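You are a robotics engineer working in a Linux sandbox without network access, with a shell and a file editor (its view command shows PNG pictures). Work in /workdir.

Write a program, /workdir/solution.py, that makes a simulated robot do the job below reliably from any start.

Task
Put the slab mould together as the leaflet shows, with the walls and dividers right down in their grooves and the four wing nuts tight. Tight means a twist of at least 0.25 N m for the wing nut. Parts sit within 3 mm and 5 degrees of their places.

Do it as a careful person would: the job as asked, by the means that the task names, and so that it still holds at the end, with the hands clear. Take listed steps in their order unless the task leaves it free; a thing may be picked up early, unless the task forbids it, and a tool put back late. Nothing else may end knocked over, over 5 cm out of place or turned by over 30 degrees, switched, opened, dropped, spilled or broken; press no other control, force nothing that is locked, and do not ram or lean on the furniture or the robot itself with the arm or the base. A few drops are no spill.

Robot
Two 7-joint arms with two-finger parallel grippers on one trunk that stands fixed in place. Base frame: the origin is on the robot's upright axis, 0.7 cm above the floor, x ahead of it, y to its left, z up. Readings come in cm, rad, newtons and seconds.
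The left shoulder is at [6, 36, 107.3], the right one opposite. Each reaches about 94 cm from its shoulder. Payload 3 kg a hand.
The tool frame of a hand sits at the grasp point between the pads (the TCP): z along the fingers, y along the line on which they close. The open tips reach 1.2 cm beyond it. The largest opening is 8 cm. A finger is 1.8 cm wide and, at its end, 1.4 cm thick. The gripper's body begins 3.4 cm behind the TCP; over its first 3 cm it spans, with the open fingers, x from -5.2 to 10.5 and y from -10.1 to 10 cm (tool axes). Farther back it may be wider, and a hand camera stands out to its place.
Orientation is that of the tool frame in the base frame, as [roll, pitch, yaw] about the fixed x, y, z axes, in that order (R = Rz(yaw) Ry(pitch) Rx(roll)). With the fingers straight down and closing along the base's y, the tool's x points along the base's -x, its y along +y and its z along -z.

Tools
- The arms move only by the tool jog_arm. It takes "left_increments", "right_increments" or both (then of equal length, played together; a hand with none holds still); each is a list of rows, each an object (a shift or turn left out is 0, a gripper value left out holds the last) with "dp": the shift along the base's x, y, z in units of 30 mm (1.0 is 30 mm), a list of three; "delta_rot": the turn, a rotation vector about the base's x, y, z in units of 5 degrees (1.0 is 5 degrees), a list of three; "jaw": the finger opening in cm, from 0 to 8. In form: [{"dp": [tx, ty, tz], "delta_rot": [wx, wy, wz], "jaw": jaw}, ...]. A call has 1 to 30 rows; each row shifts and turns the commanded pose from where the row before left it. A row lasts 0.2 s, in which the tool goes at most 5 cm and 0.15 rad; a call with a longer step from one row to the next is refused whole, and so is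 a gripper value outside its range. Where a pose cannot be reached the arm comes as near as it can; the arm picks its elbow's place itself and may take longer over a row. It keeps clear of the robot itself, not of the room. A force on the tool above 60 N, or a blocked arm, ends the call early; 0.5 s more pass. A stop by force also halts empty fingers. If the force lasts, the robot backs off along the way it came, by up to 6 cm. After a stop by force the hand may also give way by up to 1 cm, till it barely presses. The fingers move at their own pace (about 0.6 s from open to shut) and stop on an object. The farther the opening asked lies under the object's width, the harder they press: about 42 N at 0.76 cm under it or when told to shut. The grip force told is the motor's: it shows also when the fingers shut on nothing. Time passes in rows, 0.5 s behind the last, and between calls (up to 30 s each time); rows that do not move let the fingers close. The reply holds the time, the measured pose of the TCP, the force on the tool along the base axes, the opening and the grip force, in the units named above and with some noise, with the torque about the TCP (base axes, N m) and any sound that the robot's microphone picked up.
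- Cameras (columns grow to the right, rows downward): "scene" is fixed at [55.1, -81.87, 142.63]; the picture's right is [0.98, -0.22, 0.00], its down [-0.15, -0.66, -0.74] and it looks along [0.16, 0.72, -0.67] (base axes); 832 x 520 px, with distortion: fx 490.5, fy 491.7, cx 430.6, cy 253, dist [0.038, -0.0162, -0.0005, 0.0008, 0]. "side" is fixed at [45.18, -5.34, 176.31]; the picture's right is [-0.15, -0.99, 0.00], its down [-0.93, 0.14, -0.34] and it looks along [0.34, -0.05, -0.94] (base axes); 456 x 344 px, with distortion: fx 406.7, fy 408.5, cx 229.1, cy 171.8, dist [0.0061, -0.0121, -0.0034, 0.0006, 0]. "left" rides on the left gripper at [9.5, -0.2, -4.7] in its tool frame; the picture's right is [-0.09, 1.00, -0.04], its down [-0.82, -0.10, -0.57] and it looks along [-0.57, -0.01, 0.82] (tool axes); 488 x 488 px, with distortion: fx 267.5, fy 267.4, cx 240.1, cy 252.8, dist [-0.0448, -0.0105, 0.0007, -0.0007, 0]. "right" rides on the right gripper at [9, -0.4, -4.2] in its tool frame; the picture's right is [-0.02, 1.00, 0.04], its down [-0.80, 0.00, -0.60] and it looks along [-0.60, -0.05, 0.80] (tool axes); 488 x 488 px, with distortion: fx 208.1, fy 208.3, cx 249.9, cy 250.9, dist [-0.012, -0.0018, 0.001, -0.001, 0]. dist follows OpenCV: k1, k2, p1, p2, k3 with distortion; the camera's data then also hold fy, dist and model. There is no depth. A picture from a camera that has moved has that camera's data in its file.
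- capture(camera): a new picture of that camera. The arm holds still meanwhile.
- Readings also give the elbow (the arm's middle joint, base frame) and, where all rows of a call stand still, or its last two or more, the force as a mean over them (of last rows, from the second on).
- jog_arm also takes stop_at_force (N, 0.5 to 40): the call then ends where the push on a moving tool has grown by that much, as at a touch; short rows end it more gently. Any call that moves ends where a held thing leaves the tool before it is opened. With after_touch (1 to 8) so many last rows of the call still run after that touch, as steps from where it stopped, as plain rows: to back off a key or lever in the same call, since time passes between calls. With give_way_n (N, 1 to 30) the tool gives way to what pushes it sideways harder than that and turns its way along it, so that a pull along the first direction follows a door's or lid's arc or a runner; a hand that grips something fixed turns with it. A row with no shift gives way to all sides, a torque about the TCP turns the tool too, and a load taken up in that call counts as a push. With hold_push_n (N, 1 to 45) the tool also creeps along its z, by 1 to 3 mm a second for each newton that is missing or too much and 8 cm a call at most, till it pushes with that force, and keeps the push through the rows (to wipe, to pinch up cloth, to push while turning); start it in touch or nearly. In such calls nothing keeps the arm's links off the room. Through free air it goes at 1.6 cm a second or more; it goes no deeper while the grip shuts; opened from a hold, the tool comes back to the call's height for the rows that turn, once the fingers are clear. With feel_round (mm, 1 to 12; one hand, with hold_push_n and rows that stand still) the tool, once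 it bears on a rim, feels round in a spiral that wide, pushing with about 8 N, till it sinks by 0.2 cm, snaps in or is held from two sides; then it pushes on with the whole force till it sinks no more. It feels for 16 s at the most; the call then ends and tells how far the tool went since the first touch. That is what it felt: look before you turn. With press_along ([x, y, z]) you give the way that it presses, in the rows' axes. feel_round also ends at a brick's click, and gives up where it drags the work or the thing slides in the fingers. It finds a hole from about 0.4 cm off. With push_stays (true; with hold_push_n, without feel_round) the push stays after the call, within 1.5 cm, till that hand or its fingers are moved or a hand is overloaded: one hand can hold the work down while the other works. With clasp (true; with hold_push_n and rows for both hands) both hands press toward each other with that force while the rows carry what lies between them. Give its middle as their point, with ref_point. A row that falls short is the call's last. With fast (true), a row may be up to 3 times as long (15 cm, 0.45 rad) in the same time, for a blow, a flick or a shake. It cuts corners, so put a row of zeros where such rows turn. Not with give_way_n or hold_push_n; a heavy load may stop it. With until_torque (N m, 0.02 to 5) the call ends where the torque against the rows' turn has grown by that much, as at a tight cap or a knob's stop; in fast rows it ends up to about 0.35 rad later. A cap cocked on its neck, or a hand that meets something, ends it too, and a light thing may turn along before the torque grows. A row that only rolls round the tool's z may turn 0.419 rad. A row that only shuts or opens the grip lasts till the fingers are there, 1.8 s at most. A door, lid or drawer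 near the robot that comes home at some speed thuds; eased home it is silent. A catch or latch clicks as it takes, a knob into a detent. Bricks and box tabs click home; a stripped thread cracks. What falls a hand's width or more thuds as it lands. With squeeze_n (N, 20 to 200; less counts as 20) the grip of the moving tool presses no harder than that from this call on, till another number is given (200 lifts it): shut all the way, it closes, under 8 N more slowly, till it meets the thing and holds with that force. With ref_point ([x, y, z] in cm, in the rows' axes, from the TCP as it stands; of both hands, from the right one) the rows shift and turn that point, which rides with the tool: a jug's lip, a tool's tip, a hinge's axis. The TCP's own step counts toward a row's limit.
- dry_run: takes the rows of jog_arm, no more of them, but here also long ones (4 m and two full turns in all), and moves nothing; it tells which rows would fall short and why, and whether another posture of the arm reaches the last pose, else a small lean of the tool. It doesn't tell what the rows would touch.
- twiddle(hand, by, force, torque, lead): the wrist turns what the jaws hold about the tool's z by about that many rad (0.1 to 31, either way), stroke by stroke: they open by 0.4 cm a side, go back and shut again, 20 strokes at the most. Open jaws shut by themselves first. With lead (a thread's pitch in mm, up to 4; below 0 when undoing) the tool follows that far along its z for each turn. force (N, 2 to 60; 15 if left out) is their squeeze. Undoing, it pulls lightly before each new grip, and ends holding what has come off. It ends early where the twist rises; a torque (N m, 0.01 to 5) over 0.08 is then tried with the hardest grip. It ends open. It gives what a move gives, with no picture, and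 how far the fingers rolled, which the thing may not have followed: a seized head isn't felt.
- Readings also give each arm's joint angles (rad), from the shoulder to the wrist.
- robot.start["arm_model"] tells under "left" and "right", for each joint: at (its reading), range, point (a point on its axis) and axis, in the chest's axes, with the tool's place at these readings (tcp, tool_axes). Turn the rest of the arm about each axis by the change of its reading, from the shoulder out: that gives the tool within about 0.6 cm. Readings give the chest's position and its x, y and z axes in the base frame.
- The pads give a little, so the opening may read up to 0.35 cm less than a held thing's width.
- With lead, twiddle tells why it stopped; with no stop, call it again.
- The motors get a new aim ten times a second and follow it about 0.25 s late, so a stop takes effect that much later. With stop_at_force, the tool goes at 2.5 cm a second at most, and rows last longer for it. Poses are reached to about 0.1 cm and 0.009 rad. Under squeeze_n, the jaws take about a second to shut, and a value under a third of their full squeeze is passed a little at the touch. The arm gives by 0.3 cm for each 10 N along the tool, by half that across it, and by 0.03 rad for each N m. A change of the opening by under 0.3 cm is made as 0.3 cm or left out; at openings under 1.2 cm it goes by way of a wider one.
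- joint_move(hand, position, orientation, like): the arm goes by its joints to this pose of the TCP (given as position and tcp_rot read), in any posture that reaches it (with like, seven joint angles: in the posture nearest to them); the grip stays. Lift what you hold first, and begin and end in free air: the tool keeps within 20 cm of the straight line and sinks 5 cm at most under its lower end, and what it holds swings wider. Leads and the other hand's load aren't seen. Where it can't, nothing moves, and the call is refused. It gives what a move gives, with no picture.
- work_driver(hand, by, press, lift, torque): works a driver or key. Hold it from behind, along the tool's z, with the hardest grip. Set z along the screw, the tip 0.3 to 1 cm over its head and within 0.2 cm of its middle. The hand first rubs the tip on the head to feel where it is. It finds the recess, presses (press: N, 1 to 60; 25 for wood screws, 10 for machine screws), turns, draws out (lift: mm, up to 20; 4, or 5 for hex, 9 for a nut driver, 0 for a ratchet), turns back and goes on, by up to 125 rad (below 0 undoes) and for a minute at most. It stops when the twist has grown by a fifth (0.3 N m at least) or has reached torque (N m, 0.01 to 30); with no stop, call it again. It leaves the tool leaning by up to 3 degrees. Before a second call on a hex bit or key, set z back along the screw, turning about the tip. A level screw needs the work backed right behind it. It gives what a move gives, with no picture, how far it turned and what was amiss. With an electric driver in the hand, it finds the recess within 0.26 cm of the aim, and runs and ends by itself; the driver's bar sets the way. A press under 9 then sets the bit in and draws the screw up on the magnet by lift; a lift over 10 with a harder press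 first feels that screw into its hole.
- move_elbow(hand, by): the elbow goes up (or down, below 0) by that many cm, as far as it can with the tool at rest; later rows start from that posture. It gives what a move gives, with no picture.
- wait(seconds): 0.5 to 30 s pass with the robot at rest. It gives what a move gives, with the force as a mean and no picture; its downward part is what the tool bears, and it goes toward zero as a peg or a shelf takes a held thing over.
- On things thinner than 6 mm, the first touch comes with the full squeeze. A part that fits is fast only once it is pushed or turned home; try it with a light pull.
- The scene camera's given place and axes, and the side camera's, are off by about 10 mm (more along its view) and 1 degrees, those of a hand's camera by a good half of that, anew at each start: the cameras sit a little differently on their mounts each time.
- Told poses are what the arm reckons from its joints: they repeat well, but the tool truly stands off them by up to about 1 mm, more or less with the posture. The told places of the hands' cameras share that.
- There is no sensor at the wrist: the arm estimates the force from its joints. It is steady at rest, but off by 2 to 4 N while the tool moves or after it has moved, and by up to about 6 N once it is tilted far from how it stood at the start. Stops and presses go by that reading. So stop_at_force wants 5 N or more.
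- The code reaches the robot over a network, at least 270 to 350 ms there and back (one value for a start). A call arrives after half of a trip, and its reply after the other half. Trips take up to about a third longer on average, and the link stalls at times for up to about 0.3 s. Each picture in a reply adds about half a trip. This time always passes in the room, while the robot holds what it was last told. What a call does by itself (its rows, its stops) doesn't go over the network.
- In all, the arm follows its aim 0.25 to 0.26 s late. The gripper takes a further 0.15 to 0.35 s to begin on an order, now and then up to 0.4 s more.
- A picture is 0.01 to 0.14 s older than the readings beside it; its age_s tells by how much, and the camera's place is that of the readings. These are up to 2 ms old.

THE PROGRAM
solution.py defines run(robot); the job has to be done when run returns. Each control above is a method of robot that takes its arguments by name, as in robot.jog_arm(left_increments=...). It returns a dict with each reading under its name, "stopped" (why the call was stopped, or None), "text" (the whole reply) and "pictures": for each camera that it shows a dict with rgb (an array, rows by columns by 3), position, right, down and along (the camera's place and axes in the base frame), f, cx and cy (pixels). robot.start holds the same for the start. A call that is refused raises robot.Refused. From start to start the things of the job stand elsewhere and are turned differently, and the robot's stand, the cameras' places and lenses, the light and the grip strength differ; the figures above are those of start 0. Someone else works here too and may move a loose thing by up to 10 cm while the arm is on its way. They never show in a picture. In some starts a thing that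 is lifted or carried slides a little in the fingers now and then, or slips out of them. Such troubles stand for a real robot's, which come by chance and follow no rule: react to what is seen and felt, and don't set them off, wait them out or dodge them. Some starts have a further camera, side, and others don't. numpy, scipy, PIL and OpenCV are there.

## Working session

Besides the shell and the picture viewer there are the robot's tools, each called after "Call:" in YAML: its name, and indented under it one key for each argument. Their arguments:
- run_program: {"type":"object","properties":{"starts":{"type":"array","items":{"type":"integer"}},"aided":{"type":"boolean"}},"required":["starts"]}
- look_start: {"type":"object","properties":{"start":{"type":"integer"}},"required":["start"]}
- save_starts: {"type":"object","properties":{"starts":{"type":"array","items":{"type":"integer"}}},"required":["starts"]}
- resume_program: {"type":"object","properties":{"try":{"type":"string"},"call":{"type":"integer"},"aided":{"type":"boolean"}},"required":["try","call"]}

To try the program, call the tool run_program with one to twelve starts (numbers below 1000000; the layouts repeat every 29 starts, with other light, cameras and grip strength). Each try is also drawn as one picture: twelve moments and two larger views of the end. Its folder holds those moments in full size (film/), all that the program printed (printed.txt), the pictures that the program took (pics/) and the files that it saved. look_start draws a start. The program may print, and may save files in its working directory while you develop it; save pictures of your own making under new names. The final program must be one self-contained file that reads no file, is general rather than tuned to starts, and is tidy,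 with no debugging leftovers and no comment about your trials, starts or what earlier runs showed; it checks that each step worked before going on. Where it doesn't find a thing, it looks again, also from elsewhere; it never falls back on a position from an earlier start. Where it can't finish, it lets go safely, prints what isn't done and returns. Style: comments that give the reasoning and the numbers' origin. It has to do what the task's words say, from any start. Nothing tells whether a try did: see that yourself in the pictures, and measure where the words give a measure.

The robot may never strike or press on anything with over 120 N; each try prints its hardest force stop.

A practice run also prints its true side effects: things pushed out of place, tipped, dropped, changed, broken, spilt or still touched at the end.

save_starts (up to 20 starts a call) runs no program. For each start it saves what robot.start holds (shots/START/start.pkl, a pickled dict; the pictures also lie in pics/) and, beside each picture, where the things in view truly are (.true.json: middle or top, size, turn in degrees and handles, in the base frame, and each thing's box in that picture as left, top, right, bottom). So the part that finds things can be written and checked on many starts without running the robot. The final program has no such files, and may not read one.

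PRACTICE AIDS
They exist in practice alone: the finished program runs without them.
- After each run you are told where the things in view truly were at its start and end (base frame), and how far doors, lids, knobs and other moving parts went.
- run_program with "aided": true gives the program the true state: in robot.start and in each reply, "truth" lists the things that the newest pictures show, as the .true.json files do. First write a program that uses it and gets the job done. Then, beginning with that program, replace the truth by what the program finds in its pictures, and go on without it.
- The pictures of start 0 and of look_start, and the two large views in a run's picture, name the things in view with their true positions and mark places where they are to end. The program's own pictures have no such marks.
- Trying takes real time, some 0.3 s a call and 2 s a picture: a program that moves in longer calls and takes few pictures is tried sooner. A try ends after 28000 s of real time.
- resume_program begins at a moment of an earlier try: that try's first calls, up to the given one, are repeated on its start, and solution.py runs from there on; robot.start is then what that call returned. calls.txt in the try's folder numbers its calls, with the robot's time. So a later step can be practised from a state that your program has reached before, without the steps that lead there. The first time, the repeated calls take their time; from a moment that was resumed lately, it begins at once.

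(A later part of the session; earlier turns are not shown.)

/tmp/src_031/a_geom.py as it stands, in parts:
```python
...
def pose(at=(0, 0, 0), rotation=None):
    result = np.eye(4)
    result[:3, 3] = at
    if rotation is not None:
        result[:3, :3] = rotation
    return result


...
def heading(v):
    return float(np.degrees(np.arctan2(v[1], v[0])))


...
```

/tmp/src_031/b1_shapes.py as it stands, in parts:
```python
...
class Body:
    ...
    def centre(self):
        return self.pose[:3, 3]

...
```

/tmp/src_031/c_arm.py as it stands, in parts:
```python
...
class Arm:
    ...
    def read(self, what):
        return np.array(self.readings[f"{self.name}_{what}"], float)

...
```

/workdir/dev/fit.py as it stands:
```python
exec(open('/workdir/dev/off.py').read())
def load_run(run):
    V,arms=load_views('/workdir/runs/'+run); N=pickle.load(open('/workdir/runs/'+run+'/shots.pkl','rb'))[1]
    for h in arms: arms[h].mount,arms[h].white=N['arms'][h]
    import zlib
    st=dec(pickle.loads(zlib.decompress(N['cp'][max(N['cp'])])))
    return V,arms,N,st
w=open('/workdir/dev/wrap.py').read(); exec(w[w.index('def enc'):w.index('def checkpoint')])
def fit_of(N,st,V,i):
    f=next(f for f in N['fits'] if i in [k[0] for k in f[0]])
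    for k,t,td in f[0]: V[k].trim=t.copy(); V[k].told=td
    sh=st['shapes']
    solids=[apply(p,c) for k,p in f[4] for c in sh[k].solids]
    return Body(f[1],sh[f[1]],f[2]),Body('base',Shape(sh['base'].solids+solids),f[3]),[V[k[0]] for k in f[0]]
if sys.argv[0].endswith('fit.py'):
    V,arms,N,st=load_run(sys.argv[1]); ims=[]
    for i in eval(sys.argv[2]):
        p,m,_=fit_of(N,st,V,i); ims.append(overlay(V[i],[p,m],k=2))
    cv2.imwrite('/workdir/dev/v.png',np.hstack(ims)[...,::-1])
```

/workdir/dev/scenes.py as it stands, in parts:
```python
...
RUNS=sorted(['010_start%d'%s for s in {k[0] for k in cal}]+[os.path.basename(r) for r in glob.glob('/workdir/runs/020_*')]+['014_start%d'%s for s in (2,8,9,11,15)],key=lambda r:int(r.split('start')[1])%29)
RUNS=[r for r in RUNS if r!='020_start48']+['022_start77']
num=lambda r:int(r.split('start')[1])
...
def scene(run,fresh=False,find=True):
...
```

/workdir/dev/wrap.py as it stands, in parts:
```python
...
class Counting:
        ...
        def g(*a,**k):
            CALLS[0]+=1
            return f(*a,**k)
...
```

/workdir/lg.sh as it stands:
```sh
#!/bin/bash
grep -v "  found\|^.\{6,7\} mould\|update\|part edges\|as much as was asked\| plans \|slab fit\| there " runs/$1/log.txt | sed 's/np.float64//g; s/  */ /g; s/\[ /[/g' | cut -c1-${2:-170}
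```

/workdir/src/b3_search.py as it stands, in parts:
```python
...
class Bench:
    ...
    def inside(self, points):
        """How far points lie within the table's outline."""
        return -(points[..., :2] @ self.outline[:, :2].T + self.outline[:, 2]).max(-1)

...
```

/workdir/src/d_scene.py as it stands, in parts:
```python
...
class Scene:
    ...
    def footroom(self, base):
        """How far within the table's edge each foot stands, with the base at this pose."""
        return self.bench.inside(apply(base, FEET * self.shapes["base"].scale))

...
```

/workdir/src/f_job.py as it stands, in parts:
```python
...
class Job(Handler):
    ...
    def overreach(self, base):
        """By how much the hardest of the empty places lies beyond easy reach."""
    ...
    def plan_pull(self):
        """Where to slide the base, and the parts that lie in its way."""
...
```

```bash
cd /workdir; cat src/b2_view.py
```

```text
# --------------------------------------------------------------------------
# Pictures, and fitting shapes to their edges
# --------------------------------------------------------------------------

class View:
    """One picture of a hand camera, with the camera's pose and the hands in it."""

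    def __init__(self, picture, arm, hands):
        self.arm, self.hands = arm, hands
        # Blur mixes light linearly, so edges are only unbiased with the gamma undone.
        self.light = (picture["rgb"].astype(np.float32) / 255) ** 2.2
        u, _, vt = np.linalg.svd(np.column_stack([picture["right"], picture["down"], picture["along"]]))
        self.told = pose(picture["position"], u @ vt)
        self.trim = np.zeros(6)   # the arm's own error in this posture
        self.focal = np.array([picture["f"], picture.get("fy", picture["f"])])
        self.middle = np.array([picture["cx"], picture["cy"]])
        self.distortion = np.array(picture.get("dist", np.zeros(5)), float)
        self.materials = {}

    @property
    def pose(self):
        return nudged(self.told, self.arm.mount + self.trim)

    def project(self, points):
        local = apply(inverse(self.pose), points)
        x, y = (np.clip(local[..., k] / np.maximum(local[..., 2], 1e-3), -1.5, 1.5) for k in (0, 1))
        k1, k2, p1, p2, k3 = self.distortion
        r = np.minimum(x * x + y * y, 2.5)
        radial = 1 + r * (k1 + r * (k2 + r * k3))
        pixels = np.stack([x * radial + 2 * p1 * x * y + p2 * (r + 2 * x * x),
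                           y * radial + 2 * p2 * x * y + p1 * (r + 2 * y * y)], -1) * self.focal + self.middle
        return np.where((r < 2.2)[..., None], pixels, -1000.0)

    def framed(self, pixels):
        return ((pixels > 3) & (pixels < np.array(self.light.shape[1::-1]) - 4)).all(-1)

    def sees(self, points, bodies=(), margin=0.1):
        """Which points are in the picture, and behind neither a hand nor a body."""
        eye = self.pose[:3, 3]
        seen = self.framed(self.project(points))
        for body in self.hands + list(bodies):
            if seen.any():
                seen[seen] = ~body.hides(eye, points[seen], 0.25 if body.kind == "hand" else margin)
        return seen

    def likeness(self, material):
        """A picture of how much each pixel looks like the material, from 0 to 1.

        Colours are log ratios against the base's white floor. Wood and brass have
        red over blue by 0.3 or more; the table has green over red by 0.2. Blue plastic
        has blue over the mean of the others by 0.2 or more, even in a sheen, the grey
        boards by up to 0.14. Light comes from above, so weighing by brightness sets top
        faces off from side faces.
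        """
        if material not in self.materials:
            red, green, blue = np.moveaxis(np.log(self.light / self.arm.white + 0.01) / 2.2, 2, 0)
            bright = np.exp(np.maximum(red, blue)).clip(0, 1.2)
            warm, cold = ramp(red - blue, 0.05, 0.3), ramp(blue - (red + green) / 2, 0.14, 0.28)
            tint = np.maximum(abs(red - green), abs(red - blue))
            slope = ndimage.gaussian_gradient_magnitude(green, 1.5) + ndimage.gaussian_gradient_magnitude(tint, 1.5)
            self.materials[material] = np.float32({
                "plain": ramp(slope, 0.05, 0.03) * (1 - warm) * (1 - cold),
                "pale wood": warm * bright, "dark wood": warm, "blue": cold * bright,
                "white": ramp(tint, 0.2, 0.1) * ramp(bright, 0.45, 1.1),
                "brass": warm * ramp(2 * green - red - blue, -0.02, 0.12),
                "table": ramp(green - red, 0.07, 0.13) * ramp(green - blue, -0.09, -0.04),
                "floor": ramp(np.exp(blue), 0.3, 0.75) - ramp(red - green, 0.1, 0.25)}[material])
        return self.materials[material]

    def edges(self, body, others):
        """The body's visible edge points: their pixels, the edge's normal in the
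        picture, and the pixels along that normal per cm that the point moves."""
        shape, eye = body.shape, self.pose[:3, 3]
        facing = np.einsum("nkc,nc->nk", shape.normals, apply(inverse(body.pose), eye) - shape.points) > 0
        shown = np.flatnonzero(facing.any(1) & (shape.sharp | ~facing.all(1)))
        lifted = apply(body.pose, shape.points[shown] + 0.02 * shape.normals[shown].sum(1))
        shown = shown[self.sees(lifted, [b for b in others if b is not body]) & ~body.hides(eye, lifted, 0)]
        points = apply(body.pose, shape.points[shown])
        pixels = self.project(points)
        slopes = (self.project(points[:, None] + 0.01 * np.eye(3)) - pixels[:, None]) / 0.01
        along = np.einsum("nc,ncp->np", shape.tangents[shown] @ body.pose[:3, :3].T, slopes)
        across = unit(along[:, ::-1] * (1, -1))
        # An edge that points at the camera has no length in the picture.
        keep = np.linalg.norm(along, axis=1) > 0.25 * np.linalg.norm(slopes, axis=(1, 2))
        return points[keep], pixels[keep], across[keep], np.einsum("ncp,np->nc", slopes, across)[keep]

    def contrast(self, pixels, across, reach, dark=0.02):
        """Relative change of colour per pixel, in half-pixel steps across each edge.
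        Edges between colours dimmer than `dark` count for little."""
        steps = np.arange(-2 * reach - 2, 2 * reach + 3) / 2
        line = pixels[:, None] + steps[:, None] * across[:, None]
        colours = sum(sample(self.light, line + k * across[:, None, ::-1] * (1, -1)) for k in (-1, 0, 1)) / 3
        level = ndimage.uniform_filter1d(colours.mean(2), 25, axis=1, mode="reflect") + dark
        change = ndimage.gaussian_filter1d(colours, 1.2, axis=1, order=1, mode="nearest")
        # Wood grain and shadows change brightness only, so a change of hue counts double.
        brightening = unit(colours) * (change * unit(colours)).sum(2, keepdims=True)
        return (np.linalg.norm(2 * change - brightening, axis=2) / level)[:, 2:-2]

    def offsets(self, pixels, across, reach, dark=0.02):
        """Pixels from each predicted edge to the likeliest real one, and a weight."""
        contrast = self.contrast(pixels, across, reach, dark)
        before, here, after = contrast[:, :-2], contrast[:, 1:-1], contrast[:, 2:]
        steps = np.arange(1 - 2 * reach, 2 * reach) / 2
        merit = np.where((here >= before) & (here > after), here * np.exp(-(steps / reach) ** 2), 0)
        best = (np.arange(len(pixels)), merit.argmax(1))
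        peak = (before - after)[best] / np.minimum((before - 2 * here + after)[best], -1e-6) / 4
        return steps[best[1]] + peak.clip(-0.25, 0.25), edginess(merit[best])

    def strokes(self, material, others):
        """The picture's most distinct straight edges that border on the material and belong
        to no known body: the rays to their two ends, and their strengths from 0 to 1."""
        detector, bright = cv2.createLineSegmentDetector(), np.uint8(255 * self.light ** (1 / 2.2))
        found = [detector.detect(bright[..., channel].copy())[0] for channel in (0, 2)]
        if any(lines is None for lines in found):
            return np.zeros((0, 2, 3)), np.zeros(0)
        ends = np.concatenate(found).reshape(-1, 2, 2)
        line, way = np.linspace(ends[:, 0], ends[:, 1], 9), ends[:, 1] - ends[:, 0]
        colours, likeness = ([sample(image, line + side * unit(way)[:, ::-1] * (1, -1)).mean(0) for side in (-1.5, 1.5)]
                             for image in (np.log(self.light + 0.02), self.likeness(material)))
        points = np.concatenate([body.points for body in others])
        known = KDTree(self.project(points[self.sees(points, others, -0.05)]))
        strengths = ramp(np.linalg.norm(colours[1] - colours[0], axis=1), 0.3, 0.8)   # less is wood grain
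        strengths *= (np.maximum(*likeness) > 0.2) & (np.median(known.query(line)[0], axis=0) > 2.5)
        best = np.argsort(-strengths * np.linalg.norm(way, axis=1))[:60]
        flat = cv2.undistortPoints((ends[best].reshape(-1, 1, 2) - self.middle) / self.focal, np.eye(3), self.distortion)
        return unit(np.c_[flat[:, 0], np.ones(len(flat))] @ self.pose[:3, :3].T).reshape(-1, 2, 3), strengths[best]


def sample(image, pixels):
    pixels = pixels.astype(np.float32)
    return cv2.remap(image, pixels[..., 0], pixels[..., 1], cv2.INTER_LINEAR, borderMode=cv2.BORDER_REPLICATE)


def ramp(values, zero, one):
    return np.clip((values - zero) / (one - zero), 0, 1)


def edginess(contrast):
    """0 for grain and noise (under about 0.1 a pixel), toward 1 for a clear edge."""
    return contrast ** 2 / (contrast ** 2 + 0.2 ** 2)


def leverage(frame, points, gradients):
    """Pixels that edge points move per cm and per degree of a frame's own motion."""
    pulls = gradients @ frame[:3, :3]
    return np.hstack([pulls, np.radians(np.cross(apply(inverse(frame), points), pulls))])


def hunt(body, views, others, spread):
    """Coarse search: try random steps of the given spread, keep what lies best on edges."""
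    spread, random = np.array(spread, float), np.random.default_rng(0)
    for share in (1.0, 0.3):
        levers, profiles, reach = [], [], 40
        for view in views:
            points, pixels, across, gradients = view.edges(body, others)
            if len(points):
                levers.append(leverage(body.pose, points, gradients))
                profiles.append(edginess(view.contrast(pixels, across, reach)))
        if not levers:
            return
        levers, profiles = np.concatenate(levers), np.concatenate(profiles)
        steps = np.zeros((1, 6))
        for width, blur in ((1.0, 3.0), (0.4, 2.0), (0.15, 1.0), (0.06, 0.5)):
            smooth = ndimage.gaussian_filter1d(profiles, blur, axis=1)
            smooth[:, [0, -1]] = 0
            # Changing only some axes at a time keeps what is already right.
            jumps = random.normal(size=(1200, 6)) * spread * share * width * (random.random((1200, 6)) < 0.6)
            steps = np.vstack([steps, steps[random.integers(len(steps), size=1200)] + jumps])
            columns = np.rint(2 * (steps @ levers.T + reach)).astype(int).clip(0, 4 * reach)
            merit = smooth[np.arange(len(levers)), columns].mean(1)
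            steps = steps[np.argsort(-merit)[:20]]
        body.pose = nudged(body.pose, steps[0])


def refine(spreads, views, others, mount=None, trim=None, reaches=(4, 3, 2, 2), dark=0.02):
    """Least-squares fit of edges. `spreads` gives each free body the doubt about its
    pose (6 numbers, a 7th for its scale); `mount` and `trim` free the cameras too."""
    spreads = dict(spreads)
    bodies = list(spreads)
    if mount is not None:
        spreads.update({view.arm: mount for view in views})
    if trim is not None:
        spreads.update({view: trim for view in views})
    ends = np.cumsum([len(spread) for spread in spreads.values()])
    columns = {key: slice(end - len(spreads[key]), end) for key, end in zip(spreads, ends)}
    doubt = np.concatenate(list(spreads.values()))
    moved = np.zeros(len(doubt))
    for reach in reaches:
        blocks = []
        for view, body in itertools.product(views, bodies):
            points, pixels, across, gradients = view.edges(body, list(others) + bodies)
            if len(points):
                rows = np.zeros((len(points), len(doubt)))
                growth = ((points - body.centre) * gradients).sum(1)
                rows[:, columns[body]] = np.c_[leverage(body.pose, points, gradients), growth][:, :len(spreads[body])]
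                for key in (view, view.arm):
                    if key in columns:
                        rows[:, columns[key]] = -leverage(view.pose, points, gradients)
                blocks.append((rows * doubt, *view.offsets(pixels, across, reach, dark)))
        if not blocks:
            return
        rows, offsets, strength = map(np.concatenate, zip(*blocks))
        step = np.zeros(len(doubt))
        for _ in range(6):
            # Neighbouring points share their errors, so each counts as good to 1 px only.
            weight = strength / (1 + ((offsets - rows @ step) / (reach / 5)) ** 2)
            step = np.linalg.solve((rows.T * weight) @ rows + np.eye(len(doubt)), (rows.T * weight) @ offsets - moved)
        moved += step
        for key, span in columns.items():
            change = (step * doubt)[span]
            if isinstance(key, Body):
                key.pose = nudged(key.pose, change)
                if len(change) > 6:
                    key.shape.resize(1 + change[6])
            elif isinstance(key, View):
                key.trim += change
            else:
                key.mount += change


def edge_share(body, views, others, known=()):
    """The share of the body's visible edges that the pictures confirm. Those that
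    fall on the edges of a `known` body prove nothing and are left out."""
    found = []
    for view in views:
        _, pixels, across, _ = view.edges(body, others)
        for other in known if len(pixels) else ():
            _, its_pixels, its_across, _ = view.edges(other, others)
            ways = pixels[:, None] - its_pixels
            own = ~((np.linalg.norm(ways, axis=2) < 5) & (abs((ways * its_across).sum(2)) < 1.5)
                    & (abs(across @ its_across.T) > 0.97)).any(1)
            pixels, across = pixels[own], across[own]
        if len(pixels):
            offsets, strength = view.offsets(pixels, across, 3)
            found += list((abs(offsets) < 1.0) & (strength > 0.2))
    return sum(found) / (len(found) + 5)
```

```bash
cd /workdir; OMP_NUM_THREADS=1 python3 dev/fit.py 032_start224 '[40,41]'; ./lg.sh 032_start224 150 | awk '$1>580 && $1<885' | grep -E "vantage|entered|pick"; grep -E "^ *[0-9.]+ +mould" runs/032_start224/log.txt | sed 's/np.float64//g' | head -12
```

```text
 586.2 pick left long wall [77.9 23.9 79.3] y174 tilt0 off [1.21 0. 1.44] open 2.53 cost 5.20
 599.6 vantage [70.5 -19.3 92. ] y135 tilt44 0.05
 629.4 entered [0.74 0.15] off [0.01 0.04] [0.15 -1.34 0.08] [-0.8 0. 2.6]
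 638.7 entered [0.63 0.14] off [0.07 0.03] [0.01 -1.11 0.1 ] [0.3 1.2 5.9]
 647.9 entered [1.05 0.07] off [0.04 0. ] [-0.14 -2.21 0.05] [0.6 1.1 5.6]
 660.4 entered [0.72 0.16] off [0.05 0.05] [-0.01 -1.27 0.07] [-0.8 0.4 0.7]
 669.9 entered [0.8 0.14] off [0.01 0.03] [0.51 -1.48 0.06] [0.9 -0.3 5.4]
 679.4 entered [1.05 0.12] off [0.03 0.02] [-0.12 -2.12 0.06] [0.1 4. 4.9]
 691.6 entered [0.69 0.2 ] off [0.03 0.08] [-0.26 -1.11 -0.01] [-0.2 0.5 2.2]
 700.9 entered [0.84 0.18] off [-0.03 0.03] [0.44 -1.48 0.02] [-0.5 1.6 4.3]
 710.3 entered [0.92 0.14] off [0.02 0.08] [-0.41 -1.75 -0.04] [-2.6 3.8 8.8]
 752.8 pick left long wall [80.3 23.6 79.3] y174 tilt0 off [-1.21 0. 1.44] open 2.53 cost 5.07
 767.1 vantage [70.2 -19.2 92.1] y135 tilt44 0.04
 796.7 entered [0.72 0.13] off [0.05 0. ] [-0.13 -1.32 0.08] [1.3 -1.7 1.4]
 806.0 entered [0.69 0.15] off [-0.06 0.05] [-0.08 -1.23 -0.3 ] [-1. 0. 4.2]
 815.4 entered [0.89 0.09] off [0.02 0. ] [-0.06 -1.79 0.19] [-0.8 3.1 4.7]
 827.7 entered [0.7 0.16] off [0.03 0.07] [0.13 -1.22 0.04] [0. 0.7 -0.5]
 837.1 entered [0.84 0.22] off [0. 0.06] [-0.07 -1.4 -0.12] [-0.8 1.9 2.9]
 846.6 entered [0.79 0.21] off [0.02 0.07] [0.04 -1.32 -0.04] [-0.3 1.1 3. ]
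 858.9 entered [0.76 0.2 ] off [0.02 0.01] [0.12 -1.26 0.08] [0.4 -0.5 0.7]
 868.7 entered [0.43 0.3 ] off [-0.07 0.02] [-0.08 -0.29 -0.07] [-0.5 -0.6 4.4]
 878.0 entered [0.83 0.17] off [0.01 0.03] [-0.14 -1.48 -0.11] [-0.5 1.6 5.4]
 178.6 mould [-0.01  0.01  0.03] [0.85, 0.8] 0.85
 227.5 mould [ 0.   -0.02 -0.09] [0.88, 0.83] 0.88 tilt [0.11 0.06] -0.06
 275.8 mould [-0.   -0.06  0.09] [0.73, 0.69] 0.73 tilt [ 0.03 -0.13] 0.03
 281.1 mould [-0.05 -0.06  0.04] [0.67, 0.63] 0.67 tilt [-0.02 -0.13] 0.03
 290.7 mould [-0.05 -0.06  0.03] [0.65, 0.61] 0.65 tilt [-0.04 -0.15] 0.02
 300.1 mould [-0.06 -0.04  0.01] [0.67, 0.62] 0.66 tilt [-0.05 -0.15] 0.03
 309.4 mould [-0.04 -0.03 -0.  ] [0.69, 0.64] 0.69 tilt [-0.01 -0.18] 0.02
 312.2 mould [-0.05 -0.03 -0.  ] [0.67, 0.61] 0.67 tilt [ 0.01 -0.16] 0.02
 321.7 mould [-0.01 -0.04  0.02] [0.65, 0.61] 0.65 tilt [-0.   -0.16] 0.02
 331.0 mould [-0.03  0.01  0.02] [0.61, 0.57] 0.61 tilt [ 0.13 -0.15] 0.04
 340.4 mould [-0.04  0.06  0.  ] [0.61, 0.56] 0.62 tilt [ 0.13 -0.18] 0.03
 343.1 mould [-0.06 -0.05  0.03] [0.62, 0.58] 0.63 tilt [-0.02 -0.15] 0.01
```

View /workdir/dev/v.png

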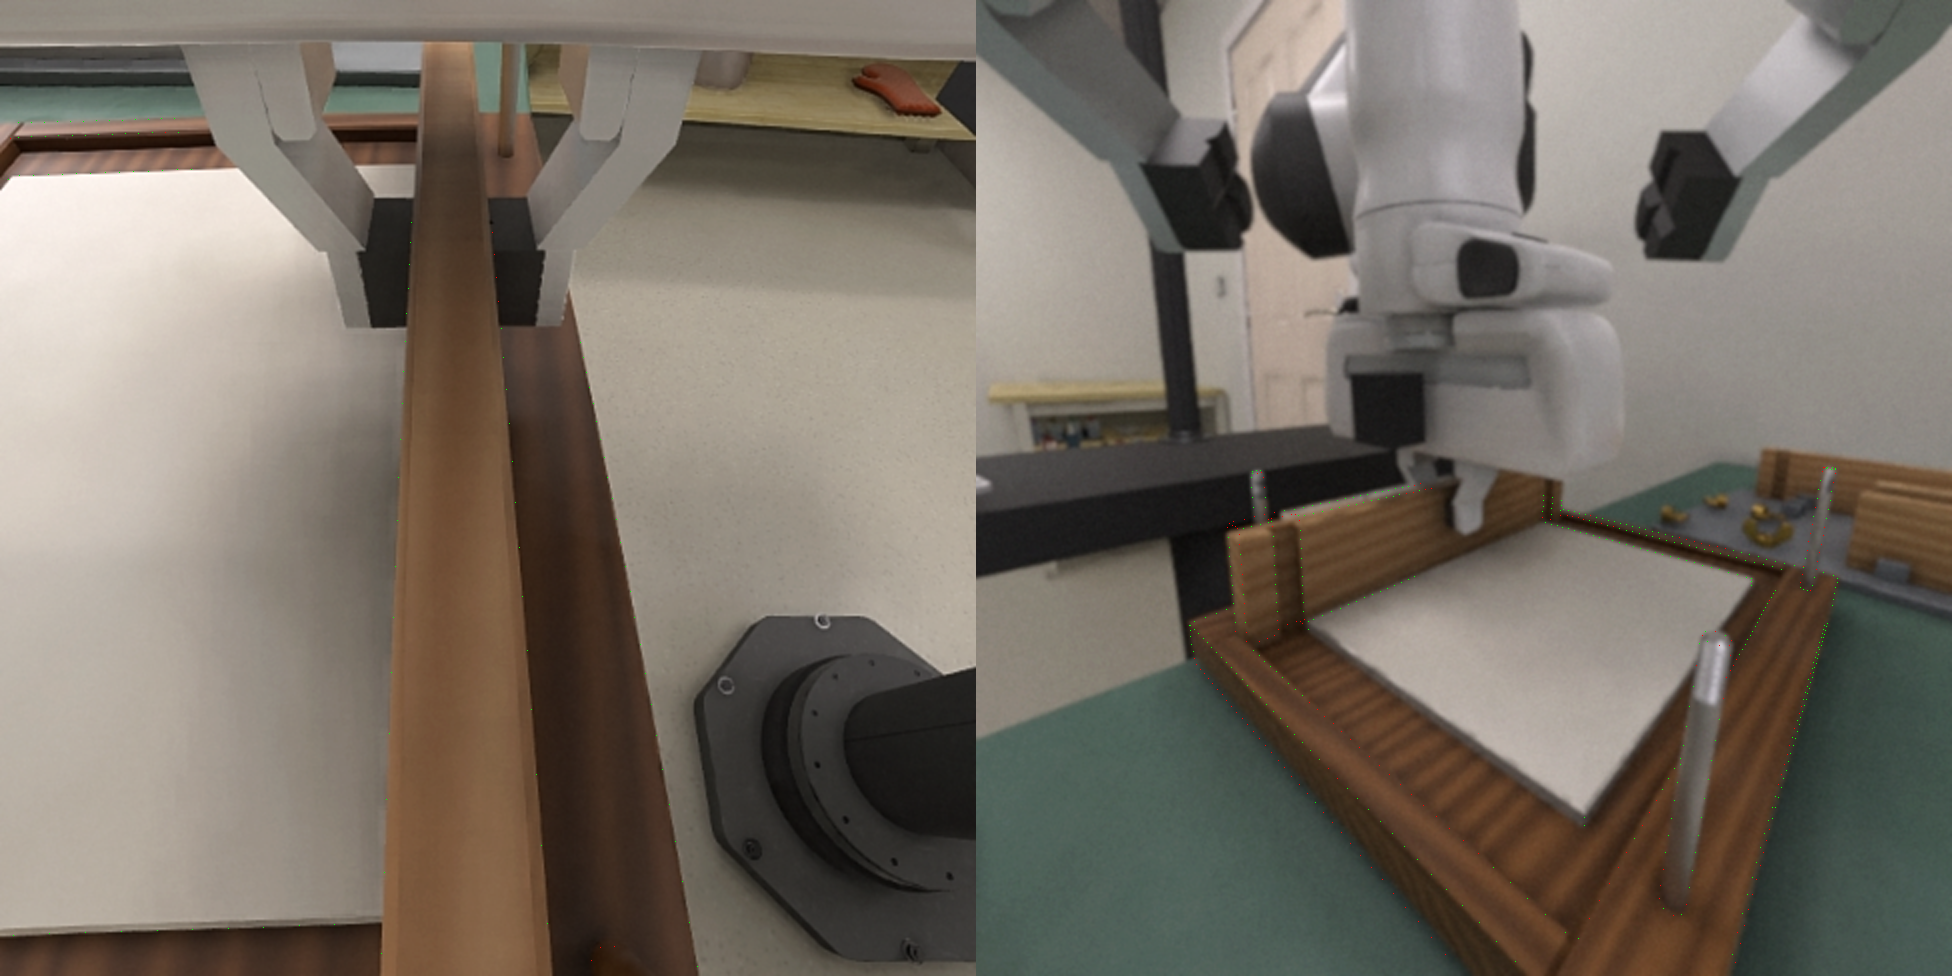

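```bash
cd /workdir; cat > /tmp/t.py <<'EOF'
import glob,re,numpy as np
tot=[];tq={'F':[],'S':[]}
for f in sorted(glob.glob('runs/0[23]*/log.txt')):
    L=open(f).read().split('\n'); T=[]; n=0; tight=False
    for i,l in enumerate(L):
        if "'tighten'" in l: tight=True
        if not tight and 'torque grew' in l:
            m=re.search(r'stroke (\d+)',L[i+1]); 
            if m: T.append(int(m[1]))
    if T: tot+=T; print(f.split('/')[1],T,end='; ')
print(); print(np.percentile(tot,[0,5,25,50,75,95,100]))
EOF
python3 /tmp/t.py; cat > /tmp/t2.py <<'EOF'
exec(open('/workdir/dev/scenes.py').read())
log=lambda *a:0
for run in RUNS:
    J,_,vs=scene(run); g,bl=J.plan_pull()
    print(num(run)%29,J.mould.centre[:2].round(),round(heading(J.mould.pose[:3,0])),'->',g[:2,3].round(),round(heading(g[:3,0])),'inside %.1f'%J.bench.inside(g[:3,3]),'feet',J.footroom(g).round(1),'over %.1f'%J.overreach(g))
EOF
OMP_NUM_THREADS=1 python3 /tmp/t2.py
```

```text
021_start1 [2299, 2304, 771, 56, 602, 76, 1, 4, 1, 2]; 024_start100 [1873, 1855, 241, 132, 258, 179, 11, 1, 7, 26]; 024_start107 [2160, 2120, 492, 472, 74, 75, 2, 7, 12, 8]; 024_start114 [1727]; 024_start87 [1948, 1966, 406, 332, 142, 77, 25, 5, 3, 27]; 024_start91 [1687]; 024_start94 [1876, 1912, 225, 228, 189, 64, 8, 27, 12, 17]; 024_start96 [1941, 1950, 373, 311, 200, 82, 61, 3, 13, 3, 3]; 024_start98 [2375, 2349, 696, 715, 59, 54, 11, 7, 2, 4]; 024_start99 [1972, 1961, 346, 352, 101, 176, 11, 40, 31, 8]; 028_start150 [2467, 2442, 796, 772, 59, 69, 11, 5, 25, 6]; 028_start151 [1689]; 028_start155 [1935, 2143, 282, 557, 77, 137, 4, 3, 5, 17]; 028_start161 [2077, 2102, 436, 499, 117, 102, 25, 5, 2, 11]; 031_start166 [1991, 1951]; 031_start168 [1787, 1681]; 031_start169 [1888]; 031_start170 [1749, 1784]; 031_start171 [2062, 2082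]; 031_start178 [536, 1705, 1664]; 031_start183 [1960, 1963]; 032_start203 [1951, 1960]; 032_start205 [2076, 2079]; 032_start207 [1655, 1645]; 032_start210 [1868, 1864]; 032_start212 [2019, 1941]; 032_start214 [2378, 2353]; 032_start217 [1826, 1793]; 032_start219 [2092, 2100]; 032_start224 [1993, 1970]; 032_start226 [1761, 1704]; 032_start228 [1758, 1751]; 032_start230 [1698, 1753]; 
[1.00000e+00 3.00000e+00 2.50000e+01 3.62500e+02 1.87900e+03 2.22255e+03
 2.46700e+03]
0 [ 79. -12.] 85 -> [ 62. -10.] 85 inside 10.5 feet [20.   0.9 20.1  1. ] over -1.7
1 [ 74. -13.] 0 -> [66. -1.] 0 inside 13.5 feet [ 2.4  0.4 26.6 24.6] over -1.0
2 [75. -3.] 91 -> [67. -3.] 91 inside 13.2 feet [22.6  3.7 22.6  3.7] over -1.7
3 [78. -4.] 5 -> [66. -6.] 15 inside 12.4 feet [ 3.3 -2.7 27.5 21.5] over -1.0
4 [80.  2.] 174 -> [66. -2.] -176 inside 12.2 feet [22.7 26.  -1.6  1.7] over -0.6
5 [75. -1.] 102 -> [67. -3.] 102 inside 15.2 feet [25.3  7.3 23.1  5.1] over -1.0
6 [77. -2.] 105 -> [67. -4.] 100 inside 12.6 feet [23.3  4.7 20.5  1.9] over -1.2
7 [81. -5.] 83 -> [65. -3.] 83 inside 12.9 feet [23.   2.9 22.9  2.8] over -1.5
8 [74.  7.] 97 -> [63.  7.] 97 inside 11.4 feet [21.8  3.3 19.5  1. ] over -1.6
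9 [78.  0.] 90 -> [68.  0.] 90 inside 12.9 feet [23.4  5.1 20.6  2.3] over -1.7
10 [82. 13.] 85 -> [66.  7.] 90 inside 6.8 feet [15.2 -4.  17.6 -1.6] over -1.0
11 [82.  4.] 94 -> [68. -0.] 94 inside 12.4 feet [22.1  3.7 21.1  2.7] over -1.3
12 [75. -1.] 75 -> [64. -1.] 75 inside 13.6 feet [19.5  1.9 25.2  7.7] over -1.5
13 [77.  5.] 17 -> [65. -3.] 17 inside 9.8 feet [ 1.  -4.7 24.3 18.6] over -1.1
14 [76.  5.] 101 -> [66.  3.] 96 inside 11.2 feet [21.6  2.8 19.7  0.9] over -1.1
15 [78.  8.] 89 -> [65.  8.] 89 inside 11.2 feet [20.   0.4 22.   2.4] over -1.3
16 [73. -9.] 78 -> [63. -7.] 83 inside 11.4 feet [20.7  1.9 20.8  2.1] over -1.8
17 [73. -4.] 177 -> [65. -0.] 177 inside 13.6 feet [26.7 25.2  1.9  0.4] over -1.0
18 [78.  9.] 86 -> [65.  7.] 86 inside 11.3 feet [19.2  0.5 22.1  3.4] over -1.5
20 [82.  2.] 95 -> [68.  0.] 90 inside 10.9 feet [19.6  0.8 21.1  2.3] over -1.5
21 [ 80. -11.] 87 -> [66. -7.] 92 inside 10.4 feet [20.3  2.  18.7  0.5] over -1.4
22 [78. -5.] 72 -> [65. -1.] 77 inside 13.0 feet [20.3  2.1 23.9  5.7] over -1.1
23 [74. -3.] 93 -> [66. -3.] 83 inside 15.0 feet [24.3  5.8 24.1  5.7] over -1.2
24 [79.  6.] 83 -> [66.  6.] 88 inside 11.2 feet [20.4  0.8 21.6  2. ] over -1.2
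25 [82.  0.] 169 -> [66. -4.] -171 inside 9.3 feet [20.5 24.  -5.3 -1.8] over -0.9
26 [77.  7.] 95 -> [63.  5.] 95 inside 11.4 feet [22.1  2.2 20.6  0.7] over -2.4
27 [ 82. -10.] 6 -> [68. -6.] 16 inside 8.3 feet [-1.  -6.1 22.7 17.6] over 1.0
28 [80.  7.] 90 -> [69.  1.] 90 inside 11.4 feet [19.1  0.7 22.1  3.6] over -0.6
19 [78. -9.] 94 -> [66. -7.] 94 inside 13.7 feet [23.3  4.6 22.7  4.1] over -1.2
```

```bash
cd /workdir; grep -n -B6 -A3 "stroke 536" runs/031_start178/log.txt | cut -c1-200; grep NUT runs/031_start178/log.txt; cat dev/ed.py; cat dev/smoke.py; python3 - <<'EOF'
import glob,re,numpy as np
z=[]
for f in sorted(glob.glob('/workdir/runs/032*/log.txt')):
    for l in open(f):
        m=re.search(r'stroke (\d+) of .*\[([^\]]*)\]\s*$',l)
        if m and 180<int(m[1])<1500 and int(m[1])%180 in (0,1,179): z.append(float(m[2].split()[2]))
print(len(z),np.percentile(z,[0,1,10,50,90,99,100]))
EOF
```

```text
442-2009.7   on stud -0.42 [ 1.1  0.5 -0.5]
443-2012.7   turned -0.65 [-9.2  3.5  7. ] [-0.26  0.12 -0.15] 1.27
444-2014.8   pulled 0.20 [-2.9 -1.8 -1.5] 1.27
445-2024.6   stroke 181 of 180 [-0.2  -0.02 -0.06] 1.32 1.32 [-4.6  0.9 -0.9] [-0.33  0.19 -0.14]
446-2033.8   stroke 360 of 179 [-0.15 -0.01 -0.07] 1.32 1.32 [-3.3  0.4  3.3] [-0.1   0.   -0.19]
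447-2043.6   STOP left stopped in row 8 (left hand): the torque grew by the amount asked; the commanded pose is now the measured one [-0.8  0.   1.6] 
448:2043.6   stroke 536 of 180 [-0.12 -0.06 -0.06] 1.32 1.32 [-0.8  0.   1.6] [-0.01 -0.03  0.  ]
449-2047.0 CHECKPOINT 804 ('wing nut',) cpu 269
450-2063.7 update [('wing nu', 1.0), ('wing nu', 1.0)]
451-2063.7 nut fit 0.78 (array([ 0.05, -0.  , -0.06]), array([0., 0., 1.]))
2799.9 NUT [-11. -10.] left 32 True
2901.9 NUT [ 11. -10.] left 1061 True
2929.8 NUT [11. 10.] left 53 True
2968.3 NUT [-11.  10.] right 63 True
3001.8 NUT [-11. -10.] left 5 True
3029.3 NUT [ 11. -10.] left 51 True
3054.9 NUT [11. 10.] left 3 True
3090.7 NUT [-11.  10.] right 26 True
3127.2 NUT [-11. -10.] left 23 True
3153.0 NUT [ 11. -10.] left 24 True
def sub(f,a,b):
    import glob
    f=glob.glob('/workdir/src/'+f+'*')[0] if '/' not in f else f
    s=open(f).read(); assert s.count(a)==1,(f,s.count(a),a); open(f,'w').write(s.replace(a,b))
def cut(f,a,b,new):
    """replace from a up to (not including) b"""
    import glob
    f=glob.glob('/workdir/src/'+f+'*')[0] if '/' not in f else f
    s=open(f).read(); assert s.count(a)==1,(f,s.count(a),a); i=s.index(a); j=s.index(b,i+1) if b else len(s); open(f,'w').write(s[:i]+new+s[j:])
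import sys,pickle,os; sys.path.insert(0,'/workdir'); os.chdir('/tmp'); import solution as S
class R:
    start=pickle.load(open('/workdir/shots/1/start.pkl','rb'))
    class Refused(Exception): pass
    def jog_arm(s,**k): raise SystemExit('smoke ok')
S.run(R()); print('SMOKE FAILED',S.LOG)
349 [-0.4    -0.3052 -0.122   0.04    0.162   0.25    0.34  ]
```

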